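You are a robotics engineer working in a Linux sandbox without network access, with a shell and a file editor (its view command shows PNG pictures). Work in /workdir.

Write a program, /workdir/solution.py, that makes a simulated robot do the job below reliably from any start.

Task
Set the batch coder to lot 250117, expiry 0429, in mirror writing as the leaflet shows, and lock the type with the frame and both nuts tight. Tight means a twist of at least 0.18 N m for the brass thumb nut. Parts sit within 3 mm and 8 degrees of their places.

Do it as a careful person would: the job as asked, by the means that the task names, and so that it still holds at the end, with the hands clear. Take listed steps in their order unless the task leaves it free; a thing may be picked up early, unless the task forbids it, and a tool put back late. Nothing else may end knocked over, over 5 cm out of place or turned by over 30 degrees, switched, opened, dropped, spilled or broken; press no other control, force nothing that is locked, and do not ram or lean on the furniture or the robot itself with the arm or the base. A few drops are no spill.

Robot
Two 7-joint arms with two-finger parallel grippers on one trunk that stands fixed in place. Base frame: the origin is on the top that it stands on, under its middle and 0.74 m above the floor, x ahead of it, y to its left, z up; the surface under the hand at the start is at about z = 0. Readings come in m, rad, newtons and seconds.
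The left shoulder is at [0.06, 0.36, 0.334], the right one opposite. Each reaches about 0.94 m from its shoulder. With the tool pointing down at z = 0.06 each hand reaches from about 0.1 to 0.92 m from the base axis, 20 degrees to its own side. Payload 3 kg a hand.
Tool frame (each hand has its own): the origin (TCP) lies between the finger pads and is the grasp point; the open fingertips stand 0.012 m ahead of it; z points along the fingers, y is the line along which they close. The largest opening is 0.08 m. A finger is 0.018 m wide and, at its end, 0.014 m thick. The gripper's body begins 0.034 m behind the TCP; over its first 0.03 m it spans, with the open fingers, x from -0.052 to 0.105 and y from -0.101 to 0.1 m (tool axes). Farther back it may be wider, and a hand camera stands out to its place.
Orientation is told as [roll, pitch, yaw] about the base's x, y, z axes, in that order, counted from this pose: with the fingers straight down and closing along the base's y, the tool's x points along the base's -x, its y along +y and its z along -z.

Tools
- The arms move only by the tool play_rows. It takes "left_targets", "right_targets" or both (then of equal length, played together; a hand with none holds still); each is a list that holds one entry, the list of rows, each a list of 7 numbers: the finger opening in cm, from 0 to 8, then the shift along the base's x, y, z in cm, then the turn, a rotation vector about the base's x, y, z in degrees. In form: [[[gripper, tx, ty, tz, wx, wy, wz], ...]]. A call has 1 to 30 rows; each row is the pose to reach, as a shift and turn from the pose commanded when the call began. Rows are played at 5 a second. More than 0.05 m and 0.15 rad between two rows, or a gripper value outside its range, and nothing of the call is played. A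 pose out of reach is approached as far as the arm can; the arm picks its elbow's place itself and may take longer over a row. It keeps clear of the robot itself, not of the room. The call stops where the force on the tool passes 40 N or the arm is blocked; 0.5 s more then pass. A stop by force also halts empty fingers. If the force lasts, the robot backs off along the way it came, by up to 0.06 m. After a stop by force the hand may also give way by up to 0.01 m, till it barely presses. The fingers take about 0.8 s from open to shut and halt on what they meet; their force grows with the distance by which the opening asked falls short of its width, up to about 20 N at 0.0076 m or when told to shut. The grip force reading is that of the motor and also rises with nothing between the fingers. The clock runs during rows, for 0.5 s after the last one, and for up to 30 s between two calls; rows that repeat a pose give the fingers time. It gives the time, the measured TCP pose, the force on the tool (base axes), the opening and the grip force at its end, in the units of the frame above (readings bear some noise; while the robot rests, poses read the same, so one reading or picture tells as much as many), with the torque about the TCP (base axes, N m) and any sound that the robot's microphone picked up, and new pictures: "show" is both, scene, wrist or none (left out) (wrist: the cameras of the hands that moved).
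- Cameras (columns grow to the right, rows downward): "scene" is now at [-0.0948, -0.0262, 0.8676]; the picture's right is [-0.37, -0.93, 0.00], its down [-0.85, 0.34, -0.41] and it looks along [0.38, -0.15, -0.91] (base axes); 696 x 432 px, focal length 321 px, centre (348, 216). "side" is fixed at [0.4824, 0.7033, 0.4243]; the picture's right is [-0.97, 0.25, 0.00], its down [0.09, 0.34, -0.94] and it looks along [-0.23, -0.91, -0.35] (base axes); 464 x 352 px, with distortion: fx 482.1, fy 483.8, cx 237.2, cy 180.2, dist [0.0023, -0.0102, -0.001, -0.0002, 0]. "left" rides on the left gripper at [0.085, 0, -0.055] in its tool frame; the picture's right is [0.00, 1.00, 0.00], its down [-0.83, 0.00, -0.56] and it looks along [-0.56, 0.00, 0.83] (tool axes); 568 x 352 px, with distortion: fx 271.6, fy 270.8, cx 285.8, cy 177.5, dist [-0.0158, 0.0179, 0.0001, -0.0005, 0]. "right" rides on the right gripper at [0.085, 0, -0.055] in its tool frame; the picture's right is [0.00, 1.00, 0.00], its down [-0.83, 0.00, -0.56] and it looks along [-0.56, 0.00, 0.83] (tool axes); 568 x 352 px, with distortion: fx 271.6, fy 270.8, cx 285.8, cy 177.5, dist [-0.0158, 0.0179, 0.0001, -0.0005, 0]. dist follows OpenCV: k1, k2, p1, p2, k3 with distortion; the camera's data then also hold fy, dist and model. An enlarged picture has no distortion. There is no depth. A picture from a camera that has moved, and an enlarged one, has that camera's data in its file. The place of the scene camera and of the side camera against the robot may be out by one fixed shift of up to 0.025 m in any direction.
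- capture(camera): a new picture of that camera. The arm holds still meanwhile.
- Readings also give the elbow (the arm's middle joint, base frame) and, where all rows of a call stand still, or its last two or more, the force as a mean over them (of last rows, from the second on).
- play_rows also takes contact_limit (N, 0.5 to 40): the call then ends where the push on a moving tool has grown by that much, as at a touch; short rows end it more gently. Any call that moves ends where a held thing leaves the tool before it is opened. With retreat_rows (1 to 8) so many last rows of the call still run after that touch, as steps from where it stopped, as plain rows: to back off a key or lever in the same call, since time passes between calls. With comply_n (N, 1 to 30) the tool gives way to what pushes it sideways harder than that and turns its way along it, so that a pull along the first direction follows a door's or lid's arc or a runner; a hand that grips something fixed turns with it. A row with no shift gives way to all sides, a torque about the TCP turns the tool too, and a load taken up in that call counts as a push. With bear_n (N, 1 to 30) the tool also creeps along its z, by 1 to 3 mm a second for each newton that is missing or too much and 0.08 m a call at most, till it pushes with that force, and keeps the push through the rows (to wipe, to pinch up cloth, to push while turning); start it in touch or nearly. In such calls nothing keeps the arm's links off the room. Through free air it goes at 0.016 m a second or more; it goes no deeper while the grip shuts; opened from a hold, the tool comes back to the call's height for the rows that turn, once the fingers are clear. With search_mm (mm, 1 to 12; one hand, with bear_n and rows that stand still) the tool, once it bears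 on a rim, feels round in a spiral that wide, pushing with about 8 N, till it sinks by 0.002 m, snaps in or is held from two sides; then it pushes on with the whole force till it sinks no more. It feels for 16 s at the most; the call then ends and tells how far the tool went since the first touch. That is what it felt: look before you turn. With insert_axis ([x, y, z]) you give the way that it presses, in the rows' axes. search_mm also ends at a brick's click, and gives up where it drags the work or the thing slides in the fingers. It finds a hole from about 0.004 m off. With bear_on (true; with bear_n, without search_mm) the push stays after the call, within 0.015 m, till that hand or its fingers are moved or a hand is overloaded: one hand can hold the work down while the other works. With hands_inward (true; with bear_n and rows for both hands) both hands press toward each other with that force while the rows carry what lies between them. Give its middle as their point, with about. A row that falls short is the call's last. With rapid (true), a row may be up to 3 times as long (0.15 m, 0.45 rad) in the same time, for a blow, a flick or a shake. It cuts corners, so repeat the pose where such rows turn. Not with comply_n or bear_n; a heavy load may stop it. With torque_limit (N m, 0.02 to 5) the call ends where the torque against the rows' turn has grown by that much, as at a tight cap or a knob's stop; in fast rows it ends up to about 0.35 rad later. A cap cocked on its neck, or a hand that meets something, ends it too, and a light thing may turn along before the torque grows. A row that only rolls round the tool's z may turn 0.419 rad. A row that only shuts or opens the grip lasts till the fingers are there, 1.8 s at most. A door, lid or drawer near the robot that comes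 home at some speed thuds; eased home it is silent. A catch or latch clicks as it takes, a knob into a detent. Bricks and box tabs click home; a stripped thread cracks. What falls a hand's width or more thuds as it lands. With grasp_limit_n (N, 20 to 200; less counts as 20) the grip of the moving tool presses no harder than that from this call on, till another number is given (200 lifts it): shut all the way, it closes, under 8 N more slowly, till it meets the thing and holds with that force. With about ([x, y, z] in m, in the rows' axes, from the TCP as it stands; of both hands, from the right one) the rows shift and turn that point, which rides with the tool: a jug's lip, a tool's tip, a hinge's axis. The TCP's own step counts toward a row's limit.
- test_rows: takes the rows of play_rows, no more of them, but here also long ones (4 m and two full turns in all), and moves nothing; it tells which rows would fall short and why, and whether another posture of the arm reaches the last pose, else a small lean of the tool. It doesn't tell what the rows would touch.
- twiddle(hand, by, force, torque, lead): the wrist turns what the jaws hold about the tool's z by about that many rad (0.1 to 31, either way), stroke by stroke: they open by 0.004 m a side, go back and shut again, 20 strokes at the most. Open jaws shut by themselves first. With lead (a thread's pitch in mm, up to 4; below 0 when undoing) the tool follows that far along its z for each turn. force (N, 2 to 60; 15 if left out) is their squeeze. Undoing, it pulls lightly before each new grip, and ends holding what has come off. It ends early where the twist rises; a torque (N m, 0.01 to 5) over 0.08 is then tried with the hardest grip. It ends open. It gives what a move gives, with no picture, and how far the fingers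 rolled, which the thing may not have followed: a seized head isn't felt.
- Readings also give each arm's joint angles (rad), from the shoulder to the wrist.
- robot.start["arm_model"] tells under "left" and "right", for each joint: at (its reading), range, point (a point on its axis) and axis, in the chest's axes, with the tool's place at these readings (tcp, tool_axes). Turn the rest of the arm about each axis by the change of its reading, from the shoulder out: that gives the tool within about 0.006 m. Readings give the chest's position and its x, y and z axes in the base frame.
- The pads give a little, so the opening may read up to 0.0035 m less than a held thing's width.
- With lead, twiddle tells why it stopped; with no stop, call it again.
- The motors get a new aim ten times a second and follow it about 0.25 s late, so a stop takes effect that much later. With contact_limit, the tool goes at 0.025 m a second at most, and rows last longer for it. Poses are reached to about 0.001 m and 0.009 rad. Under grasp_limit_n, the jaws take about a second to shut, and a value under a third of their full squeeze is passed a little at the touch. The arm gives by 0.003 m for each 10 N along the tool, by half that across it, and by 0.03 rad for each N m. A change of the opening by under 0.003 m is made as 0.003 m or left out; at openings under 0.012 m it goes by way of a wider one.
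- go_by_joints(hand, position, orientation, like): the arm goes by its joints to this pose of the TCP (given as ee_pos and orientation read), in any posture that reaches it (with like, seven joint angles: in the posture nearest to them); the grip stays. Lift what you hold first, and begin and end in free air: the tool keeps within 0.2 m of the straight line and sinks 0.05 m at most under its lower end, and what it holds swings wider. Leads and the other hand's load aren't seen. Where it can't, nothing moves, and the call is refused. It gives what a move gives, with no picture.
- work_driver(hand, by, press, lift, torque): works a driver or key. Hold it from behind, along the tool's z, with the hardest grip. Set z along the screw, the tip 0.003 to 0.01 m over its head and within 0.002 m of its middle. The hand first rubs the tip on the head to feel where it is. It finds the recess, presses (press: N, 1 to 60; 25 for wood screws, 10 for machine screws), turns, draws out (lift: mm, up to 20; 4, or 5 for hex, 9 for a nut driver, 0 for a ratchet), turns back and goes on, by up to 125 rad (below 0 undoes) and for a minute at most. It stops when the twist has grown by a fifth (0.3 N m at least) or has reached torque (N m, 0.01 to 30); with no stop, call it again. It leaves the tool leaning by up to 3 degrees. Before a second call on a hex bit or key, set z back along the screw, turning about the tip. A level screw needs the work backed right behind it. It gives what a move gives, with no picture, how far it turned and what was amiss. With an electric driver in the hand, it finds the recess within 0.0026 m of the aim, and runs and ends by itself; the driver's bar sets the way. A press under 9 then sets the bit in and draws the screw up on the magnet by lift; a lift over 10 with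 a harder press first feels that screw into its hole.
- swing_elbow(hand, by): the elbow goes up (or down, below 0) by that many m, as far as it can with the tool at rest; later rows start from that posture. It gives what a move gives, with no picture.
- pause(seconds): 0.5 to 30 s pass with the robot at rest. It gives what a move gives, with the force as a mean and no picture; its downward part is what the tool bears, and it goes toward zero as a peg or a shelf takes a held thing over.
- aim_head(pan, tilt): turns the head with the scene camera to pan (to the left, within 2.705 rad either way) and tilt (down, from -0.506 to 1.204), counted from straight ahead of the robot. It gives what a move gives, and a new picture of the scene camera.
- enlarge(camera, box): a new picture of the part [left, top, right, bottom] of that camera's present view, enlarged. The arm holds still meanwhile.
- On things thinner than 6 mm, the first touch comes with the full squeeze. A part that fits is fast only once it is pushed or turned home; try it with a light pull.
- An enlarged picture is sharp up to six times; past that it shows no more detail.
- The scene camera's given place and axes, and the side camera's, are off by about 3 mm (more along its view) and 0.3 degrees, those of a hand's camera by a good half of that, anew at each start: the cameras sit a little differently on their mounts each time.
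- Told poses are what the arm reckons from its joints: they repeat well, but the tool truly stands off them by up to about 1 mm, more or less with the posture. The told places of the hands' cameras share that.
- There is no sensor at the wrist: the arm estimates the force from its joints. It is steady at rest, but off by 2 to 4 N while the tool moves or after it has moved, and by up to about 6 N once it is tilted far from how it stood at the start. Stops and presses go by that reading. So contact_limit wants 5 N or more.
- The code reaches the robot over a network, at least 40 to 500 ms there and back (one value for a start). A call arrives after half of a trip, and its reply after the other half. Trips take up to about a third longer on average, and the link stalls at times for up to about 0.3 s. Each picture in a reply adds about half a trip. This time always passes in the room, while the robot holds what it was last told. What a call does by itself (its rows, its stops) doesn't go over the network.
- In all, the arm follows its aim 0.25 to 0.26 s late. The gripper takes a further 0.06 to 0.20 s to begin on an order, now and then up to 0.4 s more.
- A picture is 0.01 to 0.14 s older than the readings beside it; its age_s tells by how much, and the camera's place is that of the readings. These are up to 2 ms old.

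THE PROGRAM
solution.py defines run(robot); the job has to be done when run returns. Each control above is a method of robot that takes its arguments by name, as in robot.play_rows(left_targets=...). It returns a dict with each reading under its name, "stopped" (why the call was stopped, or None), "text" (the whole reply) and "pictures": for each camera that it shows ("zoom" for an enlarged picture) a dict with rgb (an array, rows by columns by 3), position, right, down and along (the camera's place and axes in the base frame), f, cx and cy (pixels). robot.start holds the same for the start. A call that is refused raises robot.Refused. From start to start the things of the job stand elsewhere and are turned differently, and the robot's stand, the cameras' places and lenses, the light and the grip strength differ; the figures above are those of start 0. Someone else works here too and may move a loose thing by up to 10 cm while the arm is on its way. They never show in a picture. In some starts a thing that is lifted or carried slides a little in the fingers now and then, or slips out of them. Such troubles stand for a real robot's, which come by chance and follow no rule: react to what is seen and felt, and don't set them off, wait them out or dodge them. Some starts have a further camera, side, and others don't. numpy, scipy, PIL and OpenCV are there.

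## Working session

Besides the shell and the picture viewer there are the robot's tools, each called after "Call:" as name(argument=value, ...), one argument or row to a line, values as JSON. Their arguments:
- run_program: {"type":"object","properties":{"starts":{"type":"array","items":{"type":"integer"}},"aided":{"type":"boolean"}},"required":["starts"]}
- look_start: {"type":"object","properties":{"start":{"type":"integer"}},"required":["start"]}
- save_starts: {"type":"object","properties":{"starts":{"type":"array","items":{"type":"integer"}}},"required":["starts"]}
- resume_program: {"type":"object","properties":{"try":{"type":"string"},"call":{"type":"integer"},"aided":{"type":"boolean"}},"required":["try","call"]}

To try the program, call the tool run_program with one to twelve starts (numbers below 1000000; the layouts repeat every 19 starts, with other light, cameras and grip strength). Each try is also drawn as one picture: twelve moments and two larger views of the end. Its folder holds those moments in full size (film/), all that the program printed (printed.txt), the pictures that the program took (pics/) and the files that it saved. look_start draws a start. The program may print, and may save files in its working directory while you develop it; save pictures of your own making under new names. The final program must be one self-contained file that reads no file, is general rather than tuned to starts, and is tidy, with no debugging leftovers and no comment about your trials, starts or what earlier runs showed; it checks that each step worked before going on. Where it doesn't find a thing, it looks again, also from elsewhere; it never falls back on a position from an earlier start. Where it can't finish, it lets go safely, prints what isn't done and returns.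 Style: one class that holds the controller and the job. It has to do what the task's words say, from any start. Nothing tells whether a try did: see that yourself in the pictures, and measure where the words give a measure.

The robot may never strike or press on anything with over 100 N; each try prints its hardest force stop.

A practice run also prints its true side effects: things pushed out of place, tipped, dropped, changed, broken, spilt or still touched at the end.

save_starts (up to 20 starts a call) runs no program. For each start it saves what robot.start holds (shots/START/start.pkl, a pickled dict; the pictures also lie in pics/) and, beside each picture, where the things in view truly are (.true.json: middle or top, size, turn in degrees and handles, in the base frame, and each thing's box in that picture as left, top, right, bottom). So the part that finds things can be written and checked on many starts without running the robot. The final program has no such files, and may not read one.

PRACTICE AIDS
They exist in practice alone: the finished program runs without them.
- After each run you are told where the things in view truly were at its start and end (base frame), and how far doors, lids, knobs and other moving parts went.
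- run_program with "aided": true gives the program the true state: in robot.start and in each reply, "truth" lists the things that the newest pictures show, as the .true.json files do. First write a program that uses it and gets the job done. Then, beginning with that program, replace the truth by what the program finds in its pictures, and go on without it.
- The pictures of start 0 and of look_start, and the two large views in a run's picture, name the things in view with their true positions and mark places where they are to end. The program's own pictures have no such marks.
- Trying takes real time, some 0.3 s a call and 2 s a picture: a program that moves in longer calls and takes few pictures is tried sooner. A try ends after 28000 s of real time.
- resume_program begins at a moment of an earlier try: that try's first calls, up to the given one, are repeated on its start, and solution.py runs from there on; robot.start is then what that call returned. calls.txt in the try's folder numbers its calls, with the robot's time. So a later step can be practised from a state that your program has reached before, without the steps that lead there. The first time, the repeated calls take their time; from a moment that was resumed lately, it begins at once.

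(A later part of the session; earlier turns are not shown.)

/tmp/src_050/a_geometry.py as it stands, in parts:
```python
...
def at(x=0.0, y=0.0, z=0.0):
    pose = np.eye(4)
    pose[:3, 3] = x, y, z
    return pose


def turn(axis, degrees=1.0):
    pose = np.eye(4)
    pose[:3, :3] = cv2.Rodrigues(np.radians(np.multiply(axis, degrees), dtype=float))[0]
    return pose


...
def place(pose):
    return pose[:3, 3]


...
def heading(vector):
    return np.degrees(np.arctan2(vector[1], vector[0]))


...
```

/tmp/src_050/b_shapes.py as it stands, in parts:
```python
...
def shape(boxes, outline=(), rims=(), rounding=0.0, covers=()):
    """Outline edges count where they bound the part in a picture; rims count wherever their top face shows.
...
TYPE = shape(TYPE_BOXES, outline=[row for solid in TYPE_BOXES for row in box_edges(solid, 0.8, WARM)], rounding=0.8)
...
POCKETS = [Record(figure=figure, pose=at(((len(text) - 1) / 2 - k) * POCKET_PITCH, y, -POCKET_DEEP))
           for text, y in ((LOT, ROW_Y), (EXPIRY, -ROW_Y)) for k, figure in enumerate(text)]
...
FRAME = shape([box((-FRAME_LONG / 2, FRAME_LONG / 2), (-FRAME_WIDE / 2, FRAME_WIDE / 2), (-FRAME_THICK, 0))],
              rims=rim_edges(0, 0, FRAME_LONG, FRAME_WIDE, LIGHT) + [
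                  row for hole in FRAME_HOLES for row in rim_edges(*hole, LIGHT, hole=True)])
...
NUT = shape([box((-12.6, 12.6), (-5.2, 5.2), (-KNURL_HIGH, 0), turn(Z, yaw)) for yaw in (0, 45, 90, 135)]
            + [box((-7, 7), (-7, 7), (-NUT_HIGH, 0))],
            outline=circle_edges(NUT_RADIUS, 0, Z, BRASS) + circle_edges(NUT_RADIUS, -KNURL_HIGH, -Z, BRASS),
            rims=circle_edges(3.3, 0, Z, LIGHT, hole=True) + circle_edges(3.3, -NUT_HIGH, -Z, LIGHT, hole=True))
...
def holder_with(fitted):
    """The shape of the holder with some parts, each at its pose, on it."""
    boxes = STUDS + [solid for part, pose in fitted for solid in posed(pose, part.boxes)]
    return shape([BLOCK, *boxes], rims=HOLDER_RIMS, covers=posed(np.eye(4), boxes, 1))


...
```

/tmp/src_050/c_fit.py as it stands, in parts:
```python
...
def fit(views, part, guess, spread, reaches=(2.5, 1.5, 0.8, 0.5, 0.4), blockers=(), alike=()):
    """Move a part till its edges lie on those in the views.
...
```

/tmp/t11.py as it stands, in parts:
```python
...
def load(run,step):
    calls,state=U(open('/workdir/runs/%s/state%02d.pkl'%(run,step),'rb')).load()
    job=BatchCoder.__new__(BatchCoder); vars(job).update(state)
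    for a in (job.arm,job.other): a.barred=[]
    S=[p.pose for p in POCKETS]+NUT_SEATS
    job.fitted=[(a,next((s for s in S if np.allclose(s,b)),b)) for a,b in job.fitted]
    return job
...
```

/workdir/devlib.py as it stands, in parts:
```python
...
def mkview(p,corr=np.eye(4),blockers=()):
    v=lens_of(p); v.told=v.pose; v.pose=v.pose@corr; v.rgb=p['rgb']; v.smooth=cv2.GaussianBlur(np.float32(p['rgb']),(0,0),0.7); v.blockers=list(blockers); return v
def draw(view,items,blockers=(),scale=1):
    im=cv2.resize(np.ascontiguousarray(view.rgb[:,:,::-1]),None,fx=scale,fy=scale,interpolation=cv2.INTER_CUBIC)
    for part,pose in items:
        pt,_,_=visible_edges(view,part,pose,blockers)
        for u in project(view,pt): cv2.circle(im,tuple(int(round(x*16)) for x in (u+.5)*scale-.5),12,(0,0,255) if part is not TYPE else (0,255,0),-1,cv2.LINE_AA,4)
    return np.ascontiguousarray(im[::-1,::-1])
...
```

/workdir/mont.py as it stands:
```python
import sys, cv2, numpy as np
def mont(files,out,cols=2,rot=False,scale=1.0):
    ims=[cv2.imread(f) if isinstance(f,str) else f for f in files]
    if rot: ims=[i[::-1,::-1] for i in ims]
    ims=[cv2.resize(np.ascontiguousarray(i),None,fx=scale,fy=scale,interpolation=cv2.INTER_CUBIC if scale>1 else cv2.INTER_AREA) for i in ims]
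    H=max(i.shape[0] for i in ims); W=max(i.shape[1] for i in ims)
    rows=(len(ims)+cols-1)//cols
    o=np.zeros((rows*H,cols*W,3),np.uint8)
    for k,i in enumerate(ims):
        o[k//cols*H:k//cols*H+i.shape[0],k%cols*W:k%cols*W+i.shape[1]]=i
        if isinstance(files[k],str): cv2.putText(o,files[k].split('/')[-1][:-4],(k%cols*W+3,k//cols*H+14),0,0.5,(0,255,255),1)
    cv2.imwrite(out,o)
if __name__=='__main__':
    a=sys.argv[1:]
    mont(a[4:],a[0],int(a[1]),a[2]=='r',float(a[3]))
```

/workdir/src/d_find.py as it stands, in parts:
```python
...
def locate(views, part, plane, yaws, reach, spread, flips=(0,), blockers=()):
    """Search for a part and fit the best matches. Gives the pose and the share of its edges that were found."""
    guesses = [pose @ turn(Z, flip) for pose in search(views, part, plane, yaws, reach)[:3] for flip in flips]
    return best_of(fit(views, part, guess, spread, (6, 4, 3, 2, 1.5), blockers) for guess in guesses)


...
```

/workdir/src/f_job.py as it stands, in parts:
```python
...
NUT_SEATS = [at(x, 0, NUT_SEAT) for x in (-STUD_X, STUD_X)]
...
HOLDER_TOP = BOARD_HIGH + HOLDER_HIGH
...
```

Call:
run_program(
  starts=[209,211,219,222,224,225],
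)

```text
start 209: the program ran to its end; ended at 897 s after 624 calls; force stops 0; side effects: none; picture: runs/050_start209/film.png
truly, at the start (base frame, m): blue type holder middle [0.306, -0.02, 0.029], turned 87.0 degrees; figure zero type middle [0.449, 0.174, 0.021], turned -8.0 degrees; figure zero type middle [0.345, 0.145, 0.021], turned -84.0 degrees; figure one type middle [0.488, 0.006, 0.021], turned -5.0 degrees; figure one type middle [0.183, 0.104, 0.007], turned -80.0 degrees; figure two type middle [0.21, 0.221, 0.021], turned -161.0 degrees; figure two type middle [0.278, -0.183, 0.021], turned 131.0 degrees; figure four type middle [0.479, -0.212, 0.021], turned 154.0 degrees; figure five type middle [0.493, -0.306, 0.021], turned 12.0 degrees; figure seven type middle [0.218, -0.399, 0.021], turned 36.0 degrees; figure nine type middle [0.188, -0.282, 0.007], turned 95.0 degrees; locking frame middle [0.435, -0.07, 0.019], turned -90.0 degrees; brass thumb nut middle [0.409, -0.192, 0.014], turned 134.0 degrees; brass thumb nut middle [0.4, -0.284, 0.014], turned 171.0 degrees; coder leaflet middle [0.616, -0.075, 0.133], turned -91.0 degrees; coder work board middle [0.35, -0.07, 0.008], turned -90.0 degrees
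truly, at the end (base frame, m): blue type holder middle [0.307, -0.019, 0.029], turned 86.0 degrees; figure zero type middle [0.291, -0.01, 0.038], turned -94.0 degrees; figure zero type middle [0.324, 0.005, 0.038], turned -94.0 degrees; figure one type middle [0.29, -0.027, 0.038], turned 86.0 degrees; figure one type middle [0.289, -0.044, 0.037], turned 86.0 degrees; figure two type middle [0.294, 0.024, 0.038], turned 86.0 degrees; figure two type middle [0.322, -0.029, 0.038], turned 86.0 degrees; figure four type middle [0.323, -0.012, 0.038], turned 86.0 degrees; figure five type middle [0.292, 0.007, 0.038], turned 86.0 degrees; figure seven type middle [0.288, -0.061, 0.037], turned 86.0 degrees; figure nine type middle [0.321, -0.046, 0.037], turned 86.0 degrees; locking frame middle [0.307, -0.019, 0.036], turned 86.0 degrees; brass thumb nut middle [0.312, 0.049, 0.044], turned -5.0 degrees; brass thumb nut middle [0.302, -0.088, 0.044], turned -57.0 degrees
The coder is set and locked.

start 211: the program ran to its end; ended at 1054 s after 672 calls; force stops 0; side effects: none; picture: runs/050_start211/film.png
truly, at the start (base frame, m): blue type holder middle [0.32, 0.08, 0.029], turned -90.0 degrees; figure zero type middle [0.322, 0.391, 0.021], turned 41.0 degrees; figure zero type middle [0.466, 0.209, 0.021], turned 120.0 degrees; figure one type middle [0.337, 0.203, 0.021], turned -138.0 degrees; figure one type middle [0.217, 0.362, 0.021], turned 13.0 degrees; figure two type middle [0.214, 0.235, 0.021], turned -64.0 degrees; figure two type middle [0.278, 0.434, 0.007], turned -139.0 degrees; figure four type middle [0.475, -0.092, 0.021], turned 112.0 degrees; figure five type middle [0.431, -0.213, 0.021], turned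 -64.0 degrees; figure seven type middle [0.14, -0.187, 0.013], turned 82.0 degrees; figure nine type middle [0.161, 0.067, 0.007], turned -24.0 degrees; locking frame middle [0.435, 0.08, 0.019], turned -90.0 degrees; brass thumb nut middle [0.411, 0.274, 0.014], turned -54.0 degrees; brass thumb nut middle [0.35, -0.13, 0.014], turned -95.0 degrees; coder leaflet middle [0.625, 0.08, 0.133], turned -90.0 degrees; figure three type middle [0.345, -0.089, 0.021], turned -88.0 degrees
truly, at the end (base frame, m): blue type holder middle [0.314, 0.081, 0.029], turned -94.0 degrees; figure zero type middle [0.297, 0.056, 0.037], turned 86.0 degrees; figure zero type middle [0.33, 0.071, 0.037], turned 86.0 degrees; figure one type middle [0.332, 0.105, 0.037], turned -94.0 degrees; figure one type middle [0.331, 0.088, 0.037], turned -94.0 degrees; figure two type middle [0.328, 0.037, 0.037], turned -94.0 degrees; figure two type middle [0.299, 0.09, 0.037], turned -94.0 degrees; figure four type middle [0.298, 0.073, 0.037], turned -94.0 degrees; figure five type middle [0.329, 0.054, 0.037], turned -94.0 degrees; figure seven type middle [0.333, 0.121, 0.037], turned -94.0 degrees; figure nine type middle [0.3, 0.107, 0.037], turned -94.0 degrees; locking frame middle [0.315, 0.08, 0.035], turned -94.0 degrees; brass thumb nut middle [0.319, 0.149, 0.043], turned -131.0 degrees; brass thumb nut middle [0.309, 0.012, 0.043], turned -66.0 degrees
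Trouble with nut 2: the holder is not where it was
The coder is set and locked.

start 219: the program ran to its end; ended at 919 s after 630 calls; force stops 0; side effects: none; picture: runs/050_start219/film.png
truly, at the start (base frame, m): blue type holder middle [0.32, -0.02, 0.029], turned -90.0 degrees; figure zero type middle [0.316, 0.196, 0.021], turned -26.0 degrees; figure zero type middle [0.362, 0.152, 0.021], turned -74.0 degrees; figure one type middle [0.445, 0.182, 0.021], turned 82.0 degrees; figure one type middle [0.239, 0.065, 0.021], turned -81.0 degrees; figure two type middle [0.169, 0.185, 0.007], turned 154.0 degrees; figure two type middle [0.279, 0.294, 0.021], turned 17.0 degrees; figure four type middle [0.474, -0.136, 0.021], turned -48.0 degrees; figure five type middle [0.307, -0.349, 0.021], turned -173.0 degrees; figure seven type middle [0.212, -0.041, 0.021], turned -43.0 degrees; figure nine type middle [0.217, -0.304, 0.021], turned 17.0 degrees; locking frame middle [0.435, -0.02, 0.019], turned -90.0 degrees; brass thumb nut middle [0.497, 0.051, 0.014], turned 135.0 degrees; brass thumb nut middle [0.421, -0.234, 0.014], turned 85.0 degrees; coder leaflet middle [0.625, -0.02, 0.133], turned -90.0 degrees; figure three type middle [0.345, -0.189, 0.021], turned -88.0 degrees
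truly, at the end (base frame, m): blue type holder middle [0.32, -0.02, 0.029], turned -90.0 degrees; figure zero type middle [0.336, -0.029, 0.037], turned -90.0 degrees; figure zero type middle [0.304, -0.046, 0.037], turned -90.0 degrees; figure one type middle [0.336, 0.005, 0.037], turned -90.0 degrees; figure one type middle [0.336, -0.012, 0.037], turned -90.0 degrees; figure two type middle [0.304, -0.012, 0.037], turned -90.0 degrees; figure two type middle [0.336, -0.062, 0.037], turned -90.0 degrees; figure four type middle [0.304, -0.029, 0.037], turned -90.0 degrees; figure five type middle [0.336, -0.046, 0.037], turned -90.0 degrees; figure seven type middle [0.336, 0.023, 0.037], turned -90.0 degrees; figure nine type middle [0.304, 0.005, 0.037], turned -90.0 degrees; locking frame middle [0.32, -0.019, 0.035], turned -90.0 degrees; brass thumb nut middle [0.32, 0.049, 0.043], turned 97.0 degrees; brass thumb nut middle [0.319, -0.089, 0.043], turned -25.0 degrees
Trouble with type 5, a 1: it has slid in the fingers, which would meet its neighbours
The coder is set and locked.

start 222: the program ran to its end; ended at 817 s after 618 calls; force stops 0; side effects: none; picture: runs/050_start222/film.png
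truly, at the start (base frame, m): blue type holder middle [0.308, 0.13, 0.029], turned -108.0 degrees; figure zero type middle [0.479, 0.365, 0.021], turned -84.0 degrees; figure zero type middle [0.475, 0.232, 0.021], turned -168.0 degrees; figure one type middle [0.354, 0.005, 0.021], turned -134.0 degrees; figure one type middle [0.212, 0.314, 0.021], turned 113.0 degrees; figure two type middle [0.227, 0.354, 0.021], turned 138.0 degrees; figure two type middle [0.215, 0.191, 0.021], turned -11.0 degrees; figure four type middle [0.403, -0.097, 0.021], turned -67.0 degrees; figure five type middle [0.45, -0.154, 0.021], turned -17.0 degrees; figure seven type middle [0.262, -0.212, 0.021], turned -180.0 degrees; figure nine type middle [0.23, -0.191, 0.021], turned -115.0 degrees; locking frame middle [0.433, 0.103, 0.019], turned -90.0 degrees; brass thumb nut middle [0.397, 0.284, 0.014], turned 47.0 degrees; brass thumb nut middle [0.48, -0.081, 0.014], turned 177.0 degrees; coder leaflet middle [0.621, 0.099, 0.133], turned -89.0 degrees; figure three type middle [0.344, -0.067, 0.021], turned -88.0 degrees
truly, at the end (base frame, m): blue type holder middle [0.307, 0.13, 0.029], turned -108.0 degrees; figure zero type middle [0.319, 0.117, 0.037], turned 71.0 degrees; figure zero type middle [0.284, 0.111, 0.037], turned 71.0 degrees; figure one type middle [0.325, 0.133, 0.037], turned -109.0 degrees; figure one type middle [0.33, 0.149, 0.037], turned -109.0 degrees; figure two type middle [0.294, 0.143, 0.037], turned -109.0 degrees; figure two type middle [0.309, 0.085, 0.037], turned -109.0 degrees; figure four type middle [0.289, 0.127, 0.037], turned -109.0 degrees; figure five type middle [0.314, 0.101, 0.037], turned -109.0 degrees; figure seven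 type middle [0.336, 0.166, 0.037], turned -109.0 degrees; figure nine type middle [0.3, 0.159, 0.037], turned -109.0 degrees; locking frame middle [0.307, 0.13, 0.035], turned -109.0 degrees; brass thumb nut middle [0.286, 0.065, 0.043], turned -79.0 degrees; brass thumb nut middle [0.329, 0.196, 0.043], turned -86.0 degrees
The coder is set and locked.

start 224: the program ran to its end; ended at 810 s after 614 calls; force stops 0; side effects: none; picture: runs/050_start224/film.png
truly, at the start (base frame, m): blue type holder middle [0.317, -0.048, 0.029], turned 97.0 degrees; figure zero type middle [0.345, 0.287, 0.021], turned -105.0 degrees; figure zero type middle [0.439, 0.198, 0.021], turned 27.0 degrees; figure one type middle [0.368, 0.172, 0.021], turned -174.0 degrees; figure one type middle [0.301, 0.206, 0.021], turned -159.0 degrees; figure two type middle [0.207, -0.034, 0.021], turned 159.0 degrees; figure two type middle [0.219, 0.061, 0.021], turned -42.0 degrees; figure four type middle [0.478, -0.185, 0.021], turned -34.0 degrees; figure five type middle [0.421, -0.281, 0.021], turned -128.0 degrees; figure seven type middle [0.23, -0.281, 0.021], turned -60.0 degrees; figure nine type middle [0.213, -0.132, 0.021], turned 3.0 degrees; locking frame middle [0.435, -0.02, 0.019], turned -90.0 degrees; brass thumb nut middle [0.342, 0.079, 0.014], turned -156.0 degrees; brass thumb nut middle [0.496, -0.029, 0.014], turned 159.0 degrees; coder leaflet middle [0.625, -0.02, 0.133], turned -90.0 degrees; figure three type middle [0.345, -0.189, 0.021], turned -88.0 degrees
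truly, at the end (base frame, m): blue type holder middle [0.316, -0.048, 0.029], turned 98.0 degrees; figure zero type middle [0.329, -0.02, 0.037], turned -82.0 degrees; figure zero type middle [0.299, -0.042, 0.037], turned -82.0 degrees; figure one type middle [0.302, -0.058, 0.037], turned 98.0 degrees; figure one type middle [0.304, -0.075, 0.037], turned 97.0 degrees; figure two type middle [0.295, -0.008, 0.037], turned 98.0 degrees; figure two type middle [0.333, -0.054, 0.037], turned 98.0 degrees; figure four type middle [0.331, -0.037, 0.037], turned 98.0 degrees; figure five type middle [0.297, -0.024, 0.037], turned 98.0 degrees; figure seven type middle [0.306, -0.092, 0.037], turned 97.0 degrees; figure nine type middle [0.336, -0.07, 0.037], turned 98.0 degrees; locking frame middle [0.316, -0.047, 0.035], turned 98.0 degrees; brass thumb nut middle [0.306, 0.021, 0.043], turned 54.0 degrees; brass thumb nut middle [0.325, -0.116, 0.043], turned 127.0 degrees
Trouble with type 9, a 2: it slipped out of the fingers
The coder is set and locked.

start 225: the program ran to its end; ended at 1094 s after 709 calls; force stops 0; side effects: none; picture: runs/050_start225/film.png
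truly, at the start (base frame, m): blue type holder middle [0.32, -0.07, 0.029], turned -90.0 degrees; figure zero type middle [0.484, 0.188, 0.021], turned 64.0 degrees; figure zero type middle [0.405, 0.044, 0.021], turned 88.0 degrees; figure one type middle [0.347, 0.134, 0.021], turned -81.0 degrees; figure one type middle [0.099, 0.135, 0.013], turned -129.0 degrees; figure two type middle [0.206, -0.135, 0.021], turned 20.0 degrees; figure two type middle [0.286, 0.044, 0.021], turned 126.0 degrees; figure four type middle [0.397, -0.194, 0.021], turned 133.0 degrees; figure five type middle [0.391, -0.372, 0.021], turned 68.0 degrees; figure seven type middle [0.217, -0.38, 0.021], turned 61.0 degrees; figure nine type middle [0.183, -0.191, 0.007], turned 102.0 degrees; locking frame middle [0.435, -0.07, 0.019], turned -90.0 degrees; brass thumb nut middle [0.468, 0.111, 0.014], turned -5.0 degrees; brass thumb nut middle [0.472, -0.24, 0.014], turned -123.0 degrees; coder leaflet middle [0.616, -0.168, 0.133], turned -91.0 degrees; figure three type middle [0.345, -0.239, 0.021], turned -88.0 degrees
truly, at the end (base frame, m): blue type holder middle [0.32, -0.07, 0.029], turned -90.0 degrees; figure zero type middle [0.336, -0.079, 0.037], turned -90.0 degrees; figure zero type middle [0.304, -0.096, 0.037], turned 90.0 degrees; figure one type middle [0.336, -0.062, 0.037], turned -90.0 degrees; figure one type middle [0.337, -0.045, 0.037], turned -90.0 degrees; figure two type middle [0.304, -0.062, 0.037], turned -90.0 degrees; figure two type middle [0.335, -0.113, 0.037], turned -90.0 degrees; figure four type middle [0.304, -0.079, 0.037], turned -90.0 degrees; figure five type middle [0.336, -0.095, 0.037], turned -90.0 degrees; figure seven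 type middle [0.336, -0.028, 0.037], turned -90.0 degrees; figure nine type middle [0.304, -0.044, 0.037], turned -90.0 degrees; locking frame middle [0.32, -0.071, 0.035], turned -90.0 degrees; brass thumb nut middle [0.32, -0.139, 0.043], turned 92.0 degrees; brass thumb nut middle [0.321, -0.001, 0.043], turned 18.0 degrees
Trouble with type 2, a 5: it has slid in the fingers, which would meet its neighbours
The coder is set and locked.
```

View /workdir/runs/050_start211/film.png

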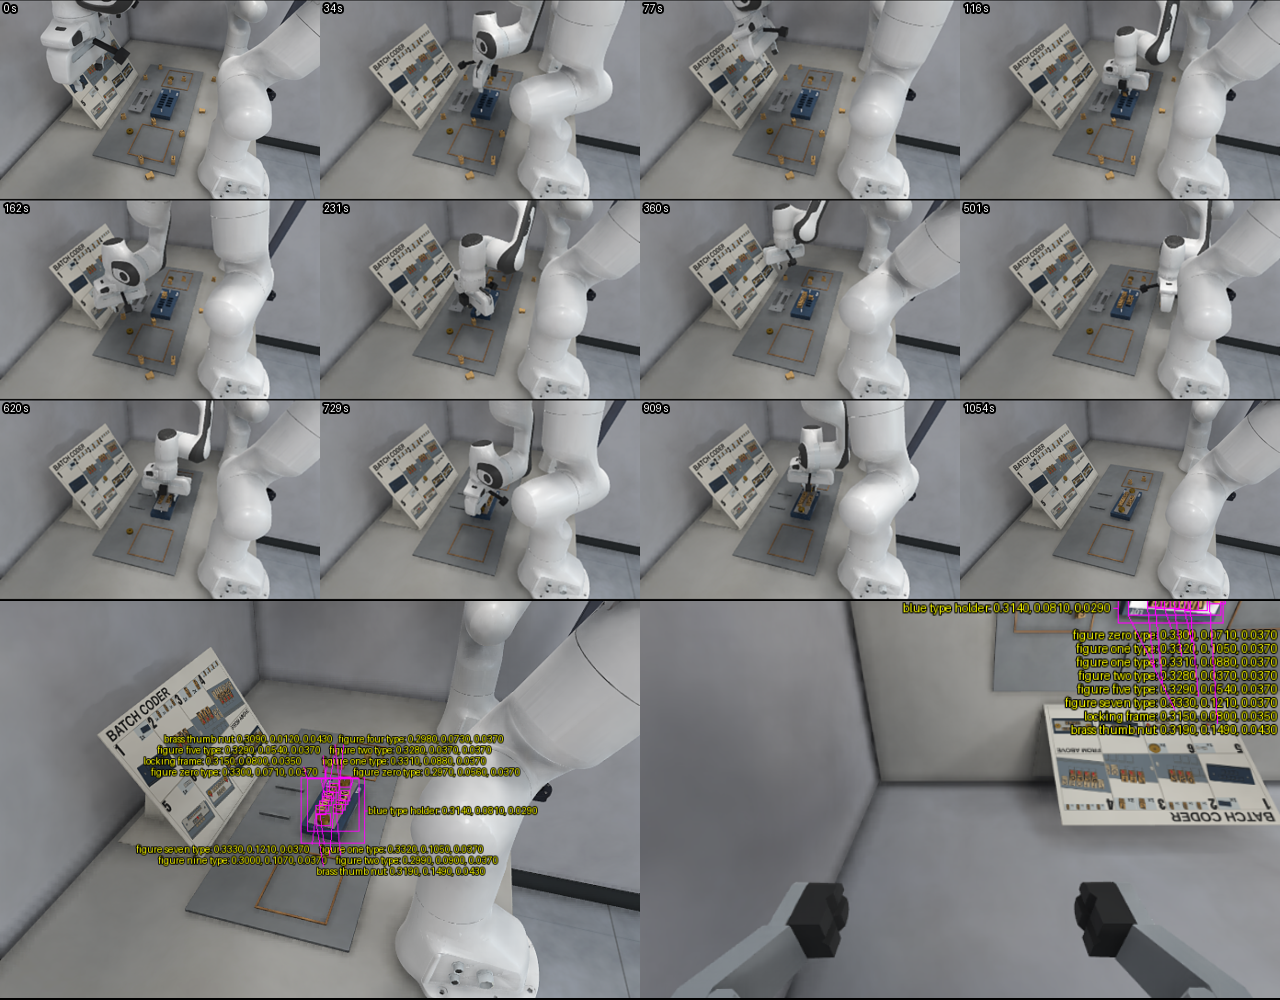

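```bash
cd /workdir && ls runs/050_start211 && cat runs/050_start211/printed.txt && sed -n 480,680p runs/050_start211/calls.txt | cut -c1-110 | awk '{printf "%s\n",$0}' | grep -n -v xxx | cut -d: -f2- | head -5; ls runs/050_start211/pics | grep png | tail -75 | tr '\n' ' '; cat sv.py
```

```text
calls.txt
film
film.png
pics
printed.txt
solution.py
Trouble with nut 2: the holder is not where it was
The coder is set and locked.
480 720.3 s play_rows
481 729.4 s play_rows
482 729.7 s enlarge
483 730.8 s play_rows
484 740.0 s play_rows
374_zoom.png 383_zoom.png 386_zoom.png 392_zoom.png 400_zoom.png 401_zoom.png 419_zoom.png 420_zoom.png 436_zoom.png 437_zoom.png 447_zoom.png 450_zoom.png 455_zoom.png 458_zoom.png 461_zoom.png 462_zoom.png 472_zoom.png 491_zoom.png 496_zoom.png 497_zoom.png 507_zoom.png 510_zoom.png 515_zoom.png 518_zoom.png 522_zoom.png 525_zoom.png 528_zoom.png 531_zoom.png 535_zoom.png 538_zoom.png 541_zoom.png 545_zoom.png 549_zoom.png 554_zoom.png 558_zoom.png 562_zoom.png 566_zoom.png 570_zoom.png 574_zoom.png 578_zoom.png 585_zoom.png 589_zoom.png 590_zoom.png 599_zoom.png 608_zoom.png 611_zoom.png 616_zoom.png 619_zoom.png 622_zoom.png 626_zoom.png 631_zoom.png 634_zoom.png 637_zoom.png 640_zoom.png 641_zoom.png 650_zoom.png 653_zoom.png 659_zoom.png 662_zoom.png 665_zoom.png 668_zoom.png 671_zoom.png 675_zoom.png 678_zoom.png 681_zoom.png 684_zoom.png 688_zoom.png 692_zoom.png 696_zoom.png 701_zoom.png 705_zoom.png 709_zoom.png 713_zoom.png 717_zoom.png 727_zoom.png # sv.py run cols scale n1 n2 ... : montage of views with fits drawn
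import sys; from devlib import *; from mont import mont
run=sys.argv[1]; ims=[]
d=run_dir(run); V=pickle.load(open(d+'/views.pkl','rb')); F=sorted(glob.glob(d+'/pics/*zoom.png'),key=lambda f:int(f.split('/')[-1].split('_')[0]))
for n in sys.argv[4:]:
    plain=n.endswith('p'); n=int(n.rstrip('p'))
    k=[v.n for v in V].index(n); v=V[k]; v.rgb=cv2.imread(F[k-len(V)])[:,:,::-1].copy()
    P=dict(PARTS,HOLDER=holder_with([]))
    im=draw(v,[] if plain else [(P[a],b) for a,b in v.fits],scale=float(sys.argv[3])); cv2.putText(im,str(n),(4,16),0,.6,(0,255,255),2); ims.append(im)
mont(ims,'v/m.png',int(sys.argv[2]))
```

```bash
cd /workdir && python3 - <<'EOF'
import cv2
from mont import mont
d='runs/050_start211/pics/'
ims=[]
for n in (574,578,585,589,590,599,608,611,616,619,622,626):
    im=cv2.imread(d+'%d_zoom.png'%n); im=cv2.resize(im,(480,int(480*im.shape[0]/im.shape[1]))); cv2.putText(im,str(n),(4,16),0,.6,(0,255,255),2); ims.append(im)
mont(ims,'v/m.png',3)
EOF
ls runs/050_start211/pics | grep -v png | head -3
```

```text
000_left.json
000_right.json
000_scene.json
```

View /workdir/v/m.png

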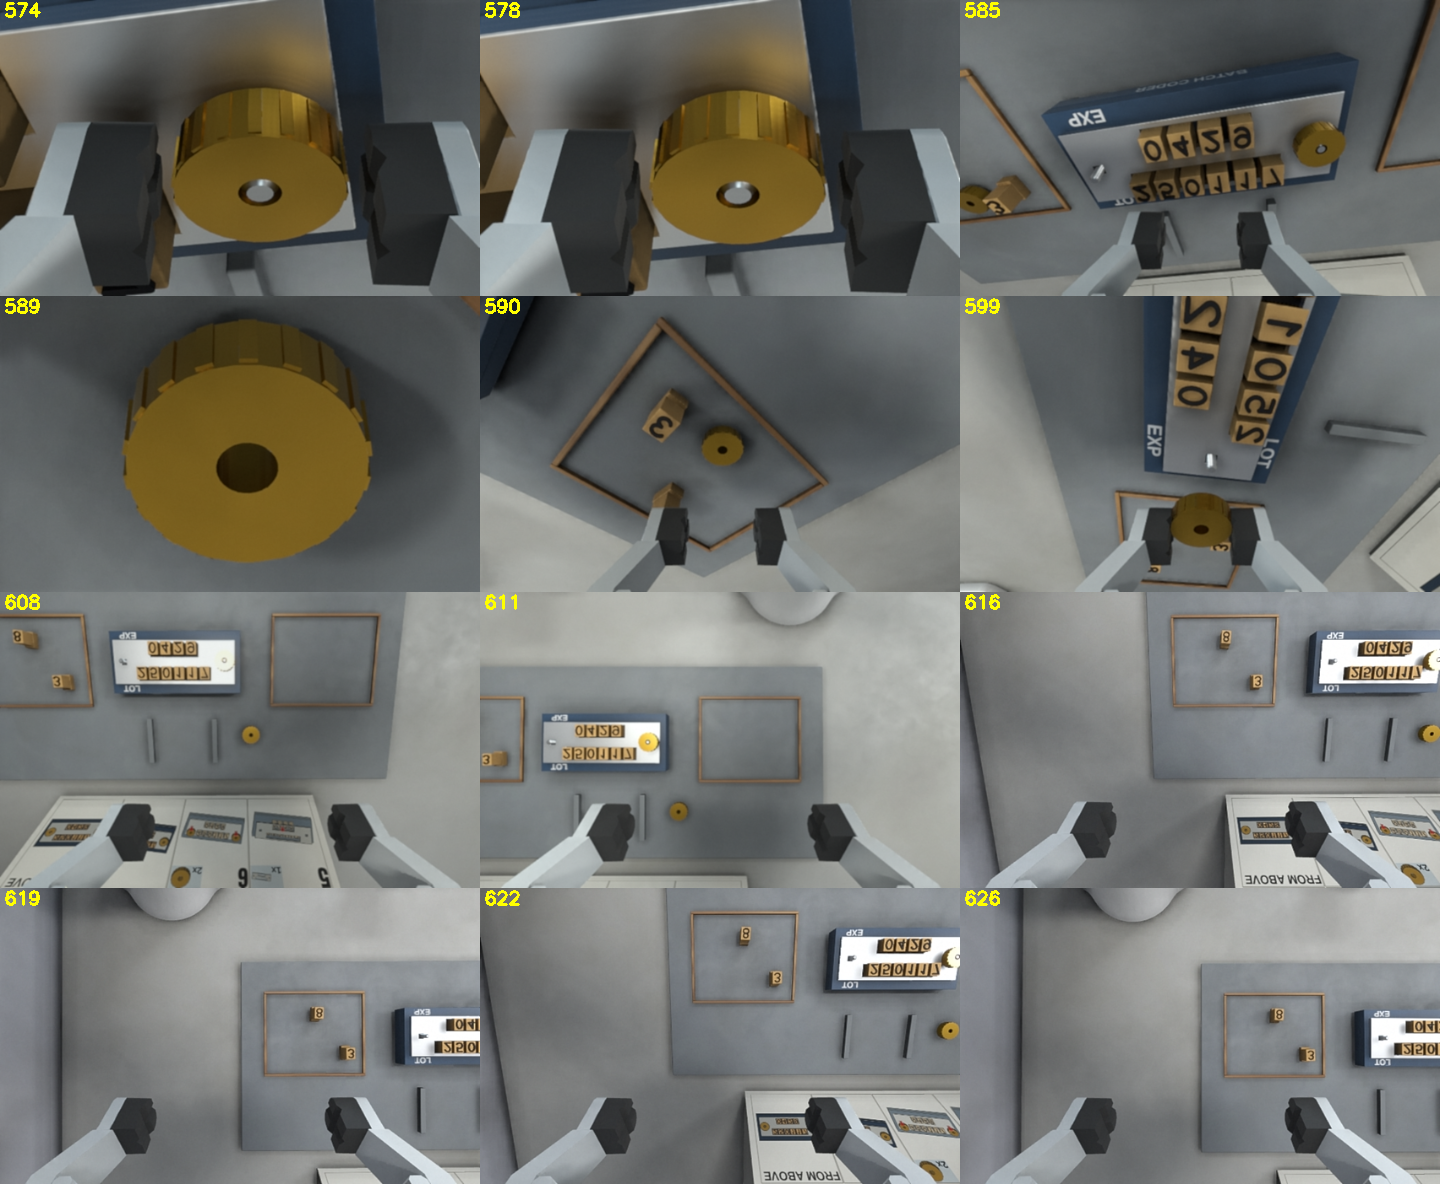

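```bash
cd /workdir && cat devlib.py | head -60; cat > /tmp/t23.py <<'EOF'
import sys; sys.path.insert(0,'/workdir')
from devlib import *
import json
from mont import mont
d='/workdir/runs/050_start211/pics/'
def view_of(n):
    j=json.load(open(d+'%d_zoom.json'%n)); rgb=cv2.imread(d+'%d_zoom.png'%n)[:,:,::-1].copy()
    print(j)
    return j,rgb
view_of(585)
EOF
python3 /tmp/t23.py
```

```text
import sys, pickle, json, glob
_src=''.join(open(f).read() for f in sorted(glob.glob('/workdir/src/*.py')))
exec(compile(_src,'lib','exec'))
np.set_printoptions(precision=2,suppress=True,linewidth=170)
PARTS = dict(TYPE=TYPE, NUT=NUT, FRAME=FRAME, TRAYS=TRAYS, LEAFLET=LEAFLET)
def mkview(p,corr=np.eye(4),blockers=()):
    v=lens_of(p); v.told=v.pose; v.pose=v.pose@corr; v.rgb=p['rgb']; v.smooth=cv2.GaussianBlur(np.float32(p['rgb']),(0,0),0.7); v.blockers=list(blockers); return v
def draw(view,items,blockers=(),scale=1):
    im=cv2.resize(np.ascontiguousarray(view.rgb[:,:,::-1]),None,fx=scale,fy=scale,interpolation=cv2.INTER_CUBIC)
    for part,pose in items:
        pt,_,_=visible_edges(view,part,pose,blockers)
        for u in project(view,pt): cv2.circle(im,tuple(int(round(x*16)) for x in (u+.5)*scale-.5),12,(0,0,255) if part is not TYPE else (0,255,0),-1,cv2.LINE_AA,4)
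    return np.ascontiguousarray(im[::-1,::-1])
def truth_pose(t,z): return at(t['centre'][0]*1000,t['centre'][1]*1000,z)@turn(Z,t['yaw'])
class U(pickle.Unpickler):
    def persistent_load(s, k): return PARTS[k]
def run_dir(n): return glob.glob('/workdir/runs/%s*'%n)[0]
def load_view(run,n):
    d=run_dir(run); v=[v for v in pickle.load(open(d+'/views.pkl','rb')) if v.n==n][0]
    allv=[x.n for x in pickle.load(open(d+'/views.pkl','rb'))]
    f=sorted(glob.glob(d+'/pics/*zoom.png'),key=lambda f:int(f.split('/')[-1].split('_')[0]))[allv.index(n)]
    v.rgb=cv2.imread(f)[:,:,::-1].copy(); v.smooth=cv2.GaussianBlur(np.float32(v.rgb),(0,0),0.7); return v
{'position': [0.2349, 0.0946, 0.1569], 'right': [0.1745, 0.9846, -0.0026], 'down': [0.8144, -0.1428, 0.5625], 'along': [0.5535, -0.1003, -0.8268], 'f': 269.1, 'cx': 285.2, 'cy': 176.9, 'age_s': 0.029}
```

```bash
cd /workdir && cat > /tmp/t23.py <<'EOF'
import sys; sys.path.insert(0,'/workdir')
from devlib import *
import json
from mont import mont
d='/workdir/runs/050_start211/pics/'
def view_of(n):
    j=json.load(open(d+'%d_zoom.json'%n)); j['rgb']=cv2.imread(d+'%d_zoom.png'%n)[:,:,::-1].copy()
    return mkview(j)
v=view_of(585)
fitted=[(TYPE,p.pose) for p in POCKETS]+[(FRAME,at(z=6)),(NUT,NUT_SEATS[0])]
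part=holder_with(fitted); sp=[5,5,1,.5,.5,3]
ims=[]
for g in (at(320,80,32)@turn(Z,-90), at(315,80,32)@turn(Z,-94)):
  for R in ((4,3,2,1.5),(9,6,4,3,2,1.5)):
    pose,s=fit([v],part,g,sp,R); print(place(pose),heading(pose[:3,0]),s); ims.append(draw(v,[(part,pose)],scale=1.3))
pose,s=locate([v],part,at(320,0,HOLDER_TOP),-90+np.arange(-60,61,3),(200,300),sp,(0,)); print(place(pose),heading(pose[:3,0]),s)
ims.append(draw(v,[(part,pose)],scale=1.3))
mont(ims,'v/m.png',2)
EOF
python3 /tmp/t23.py
```

```text
[318.58  80.04  33.54] -90.10130966276775 0.6224489795918368
[315.45  81.14  33.03] -87.6409523941517 0.33532934131736525
[312.61  80.11  33.56] -90.05882770452075 0.6717171717171717
[312.61  80.12  33.55] -90.06820453120935 0.6717171717171717
[330.18  79.76  33.5 ] -90.28846905987551 0.2857142857142857
```

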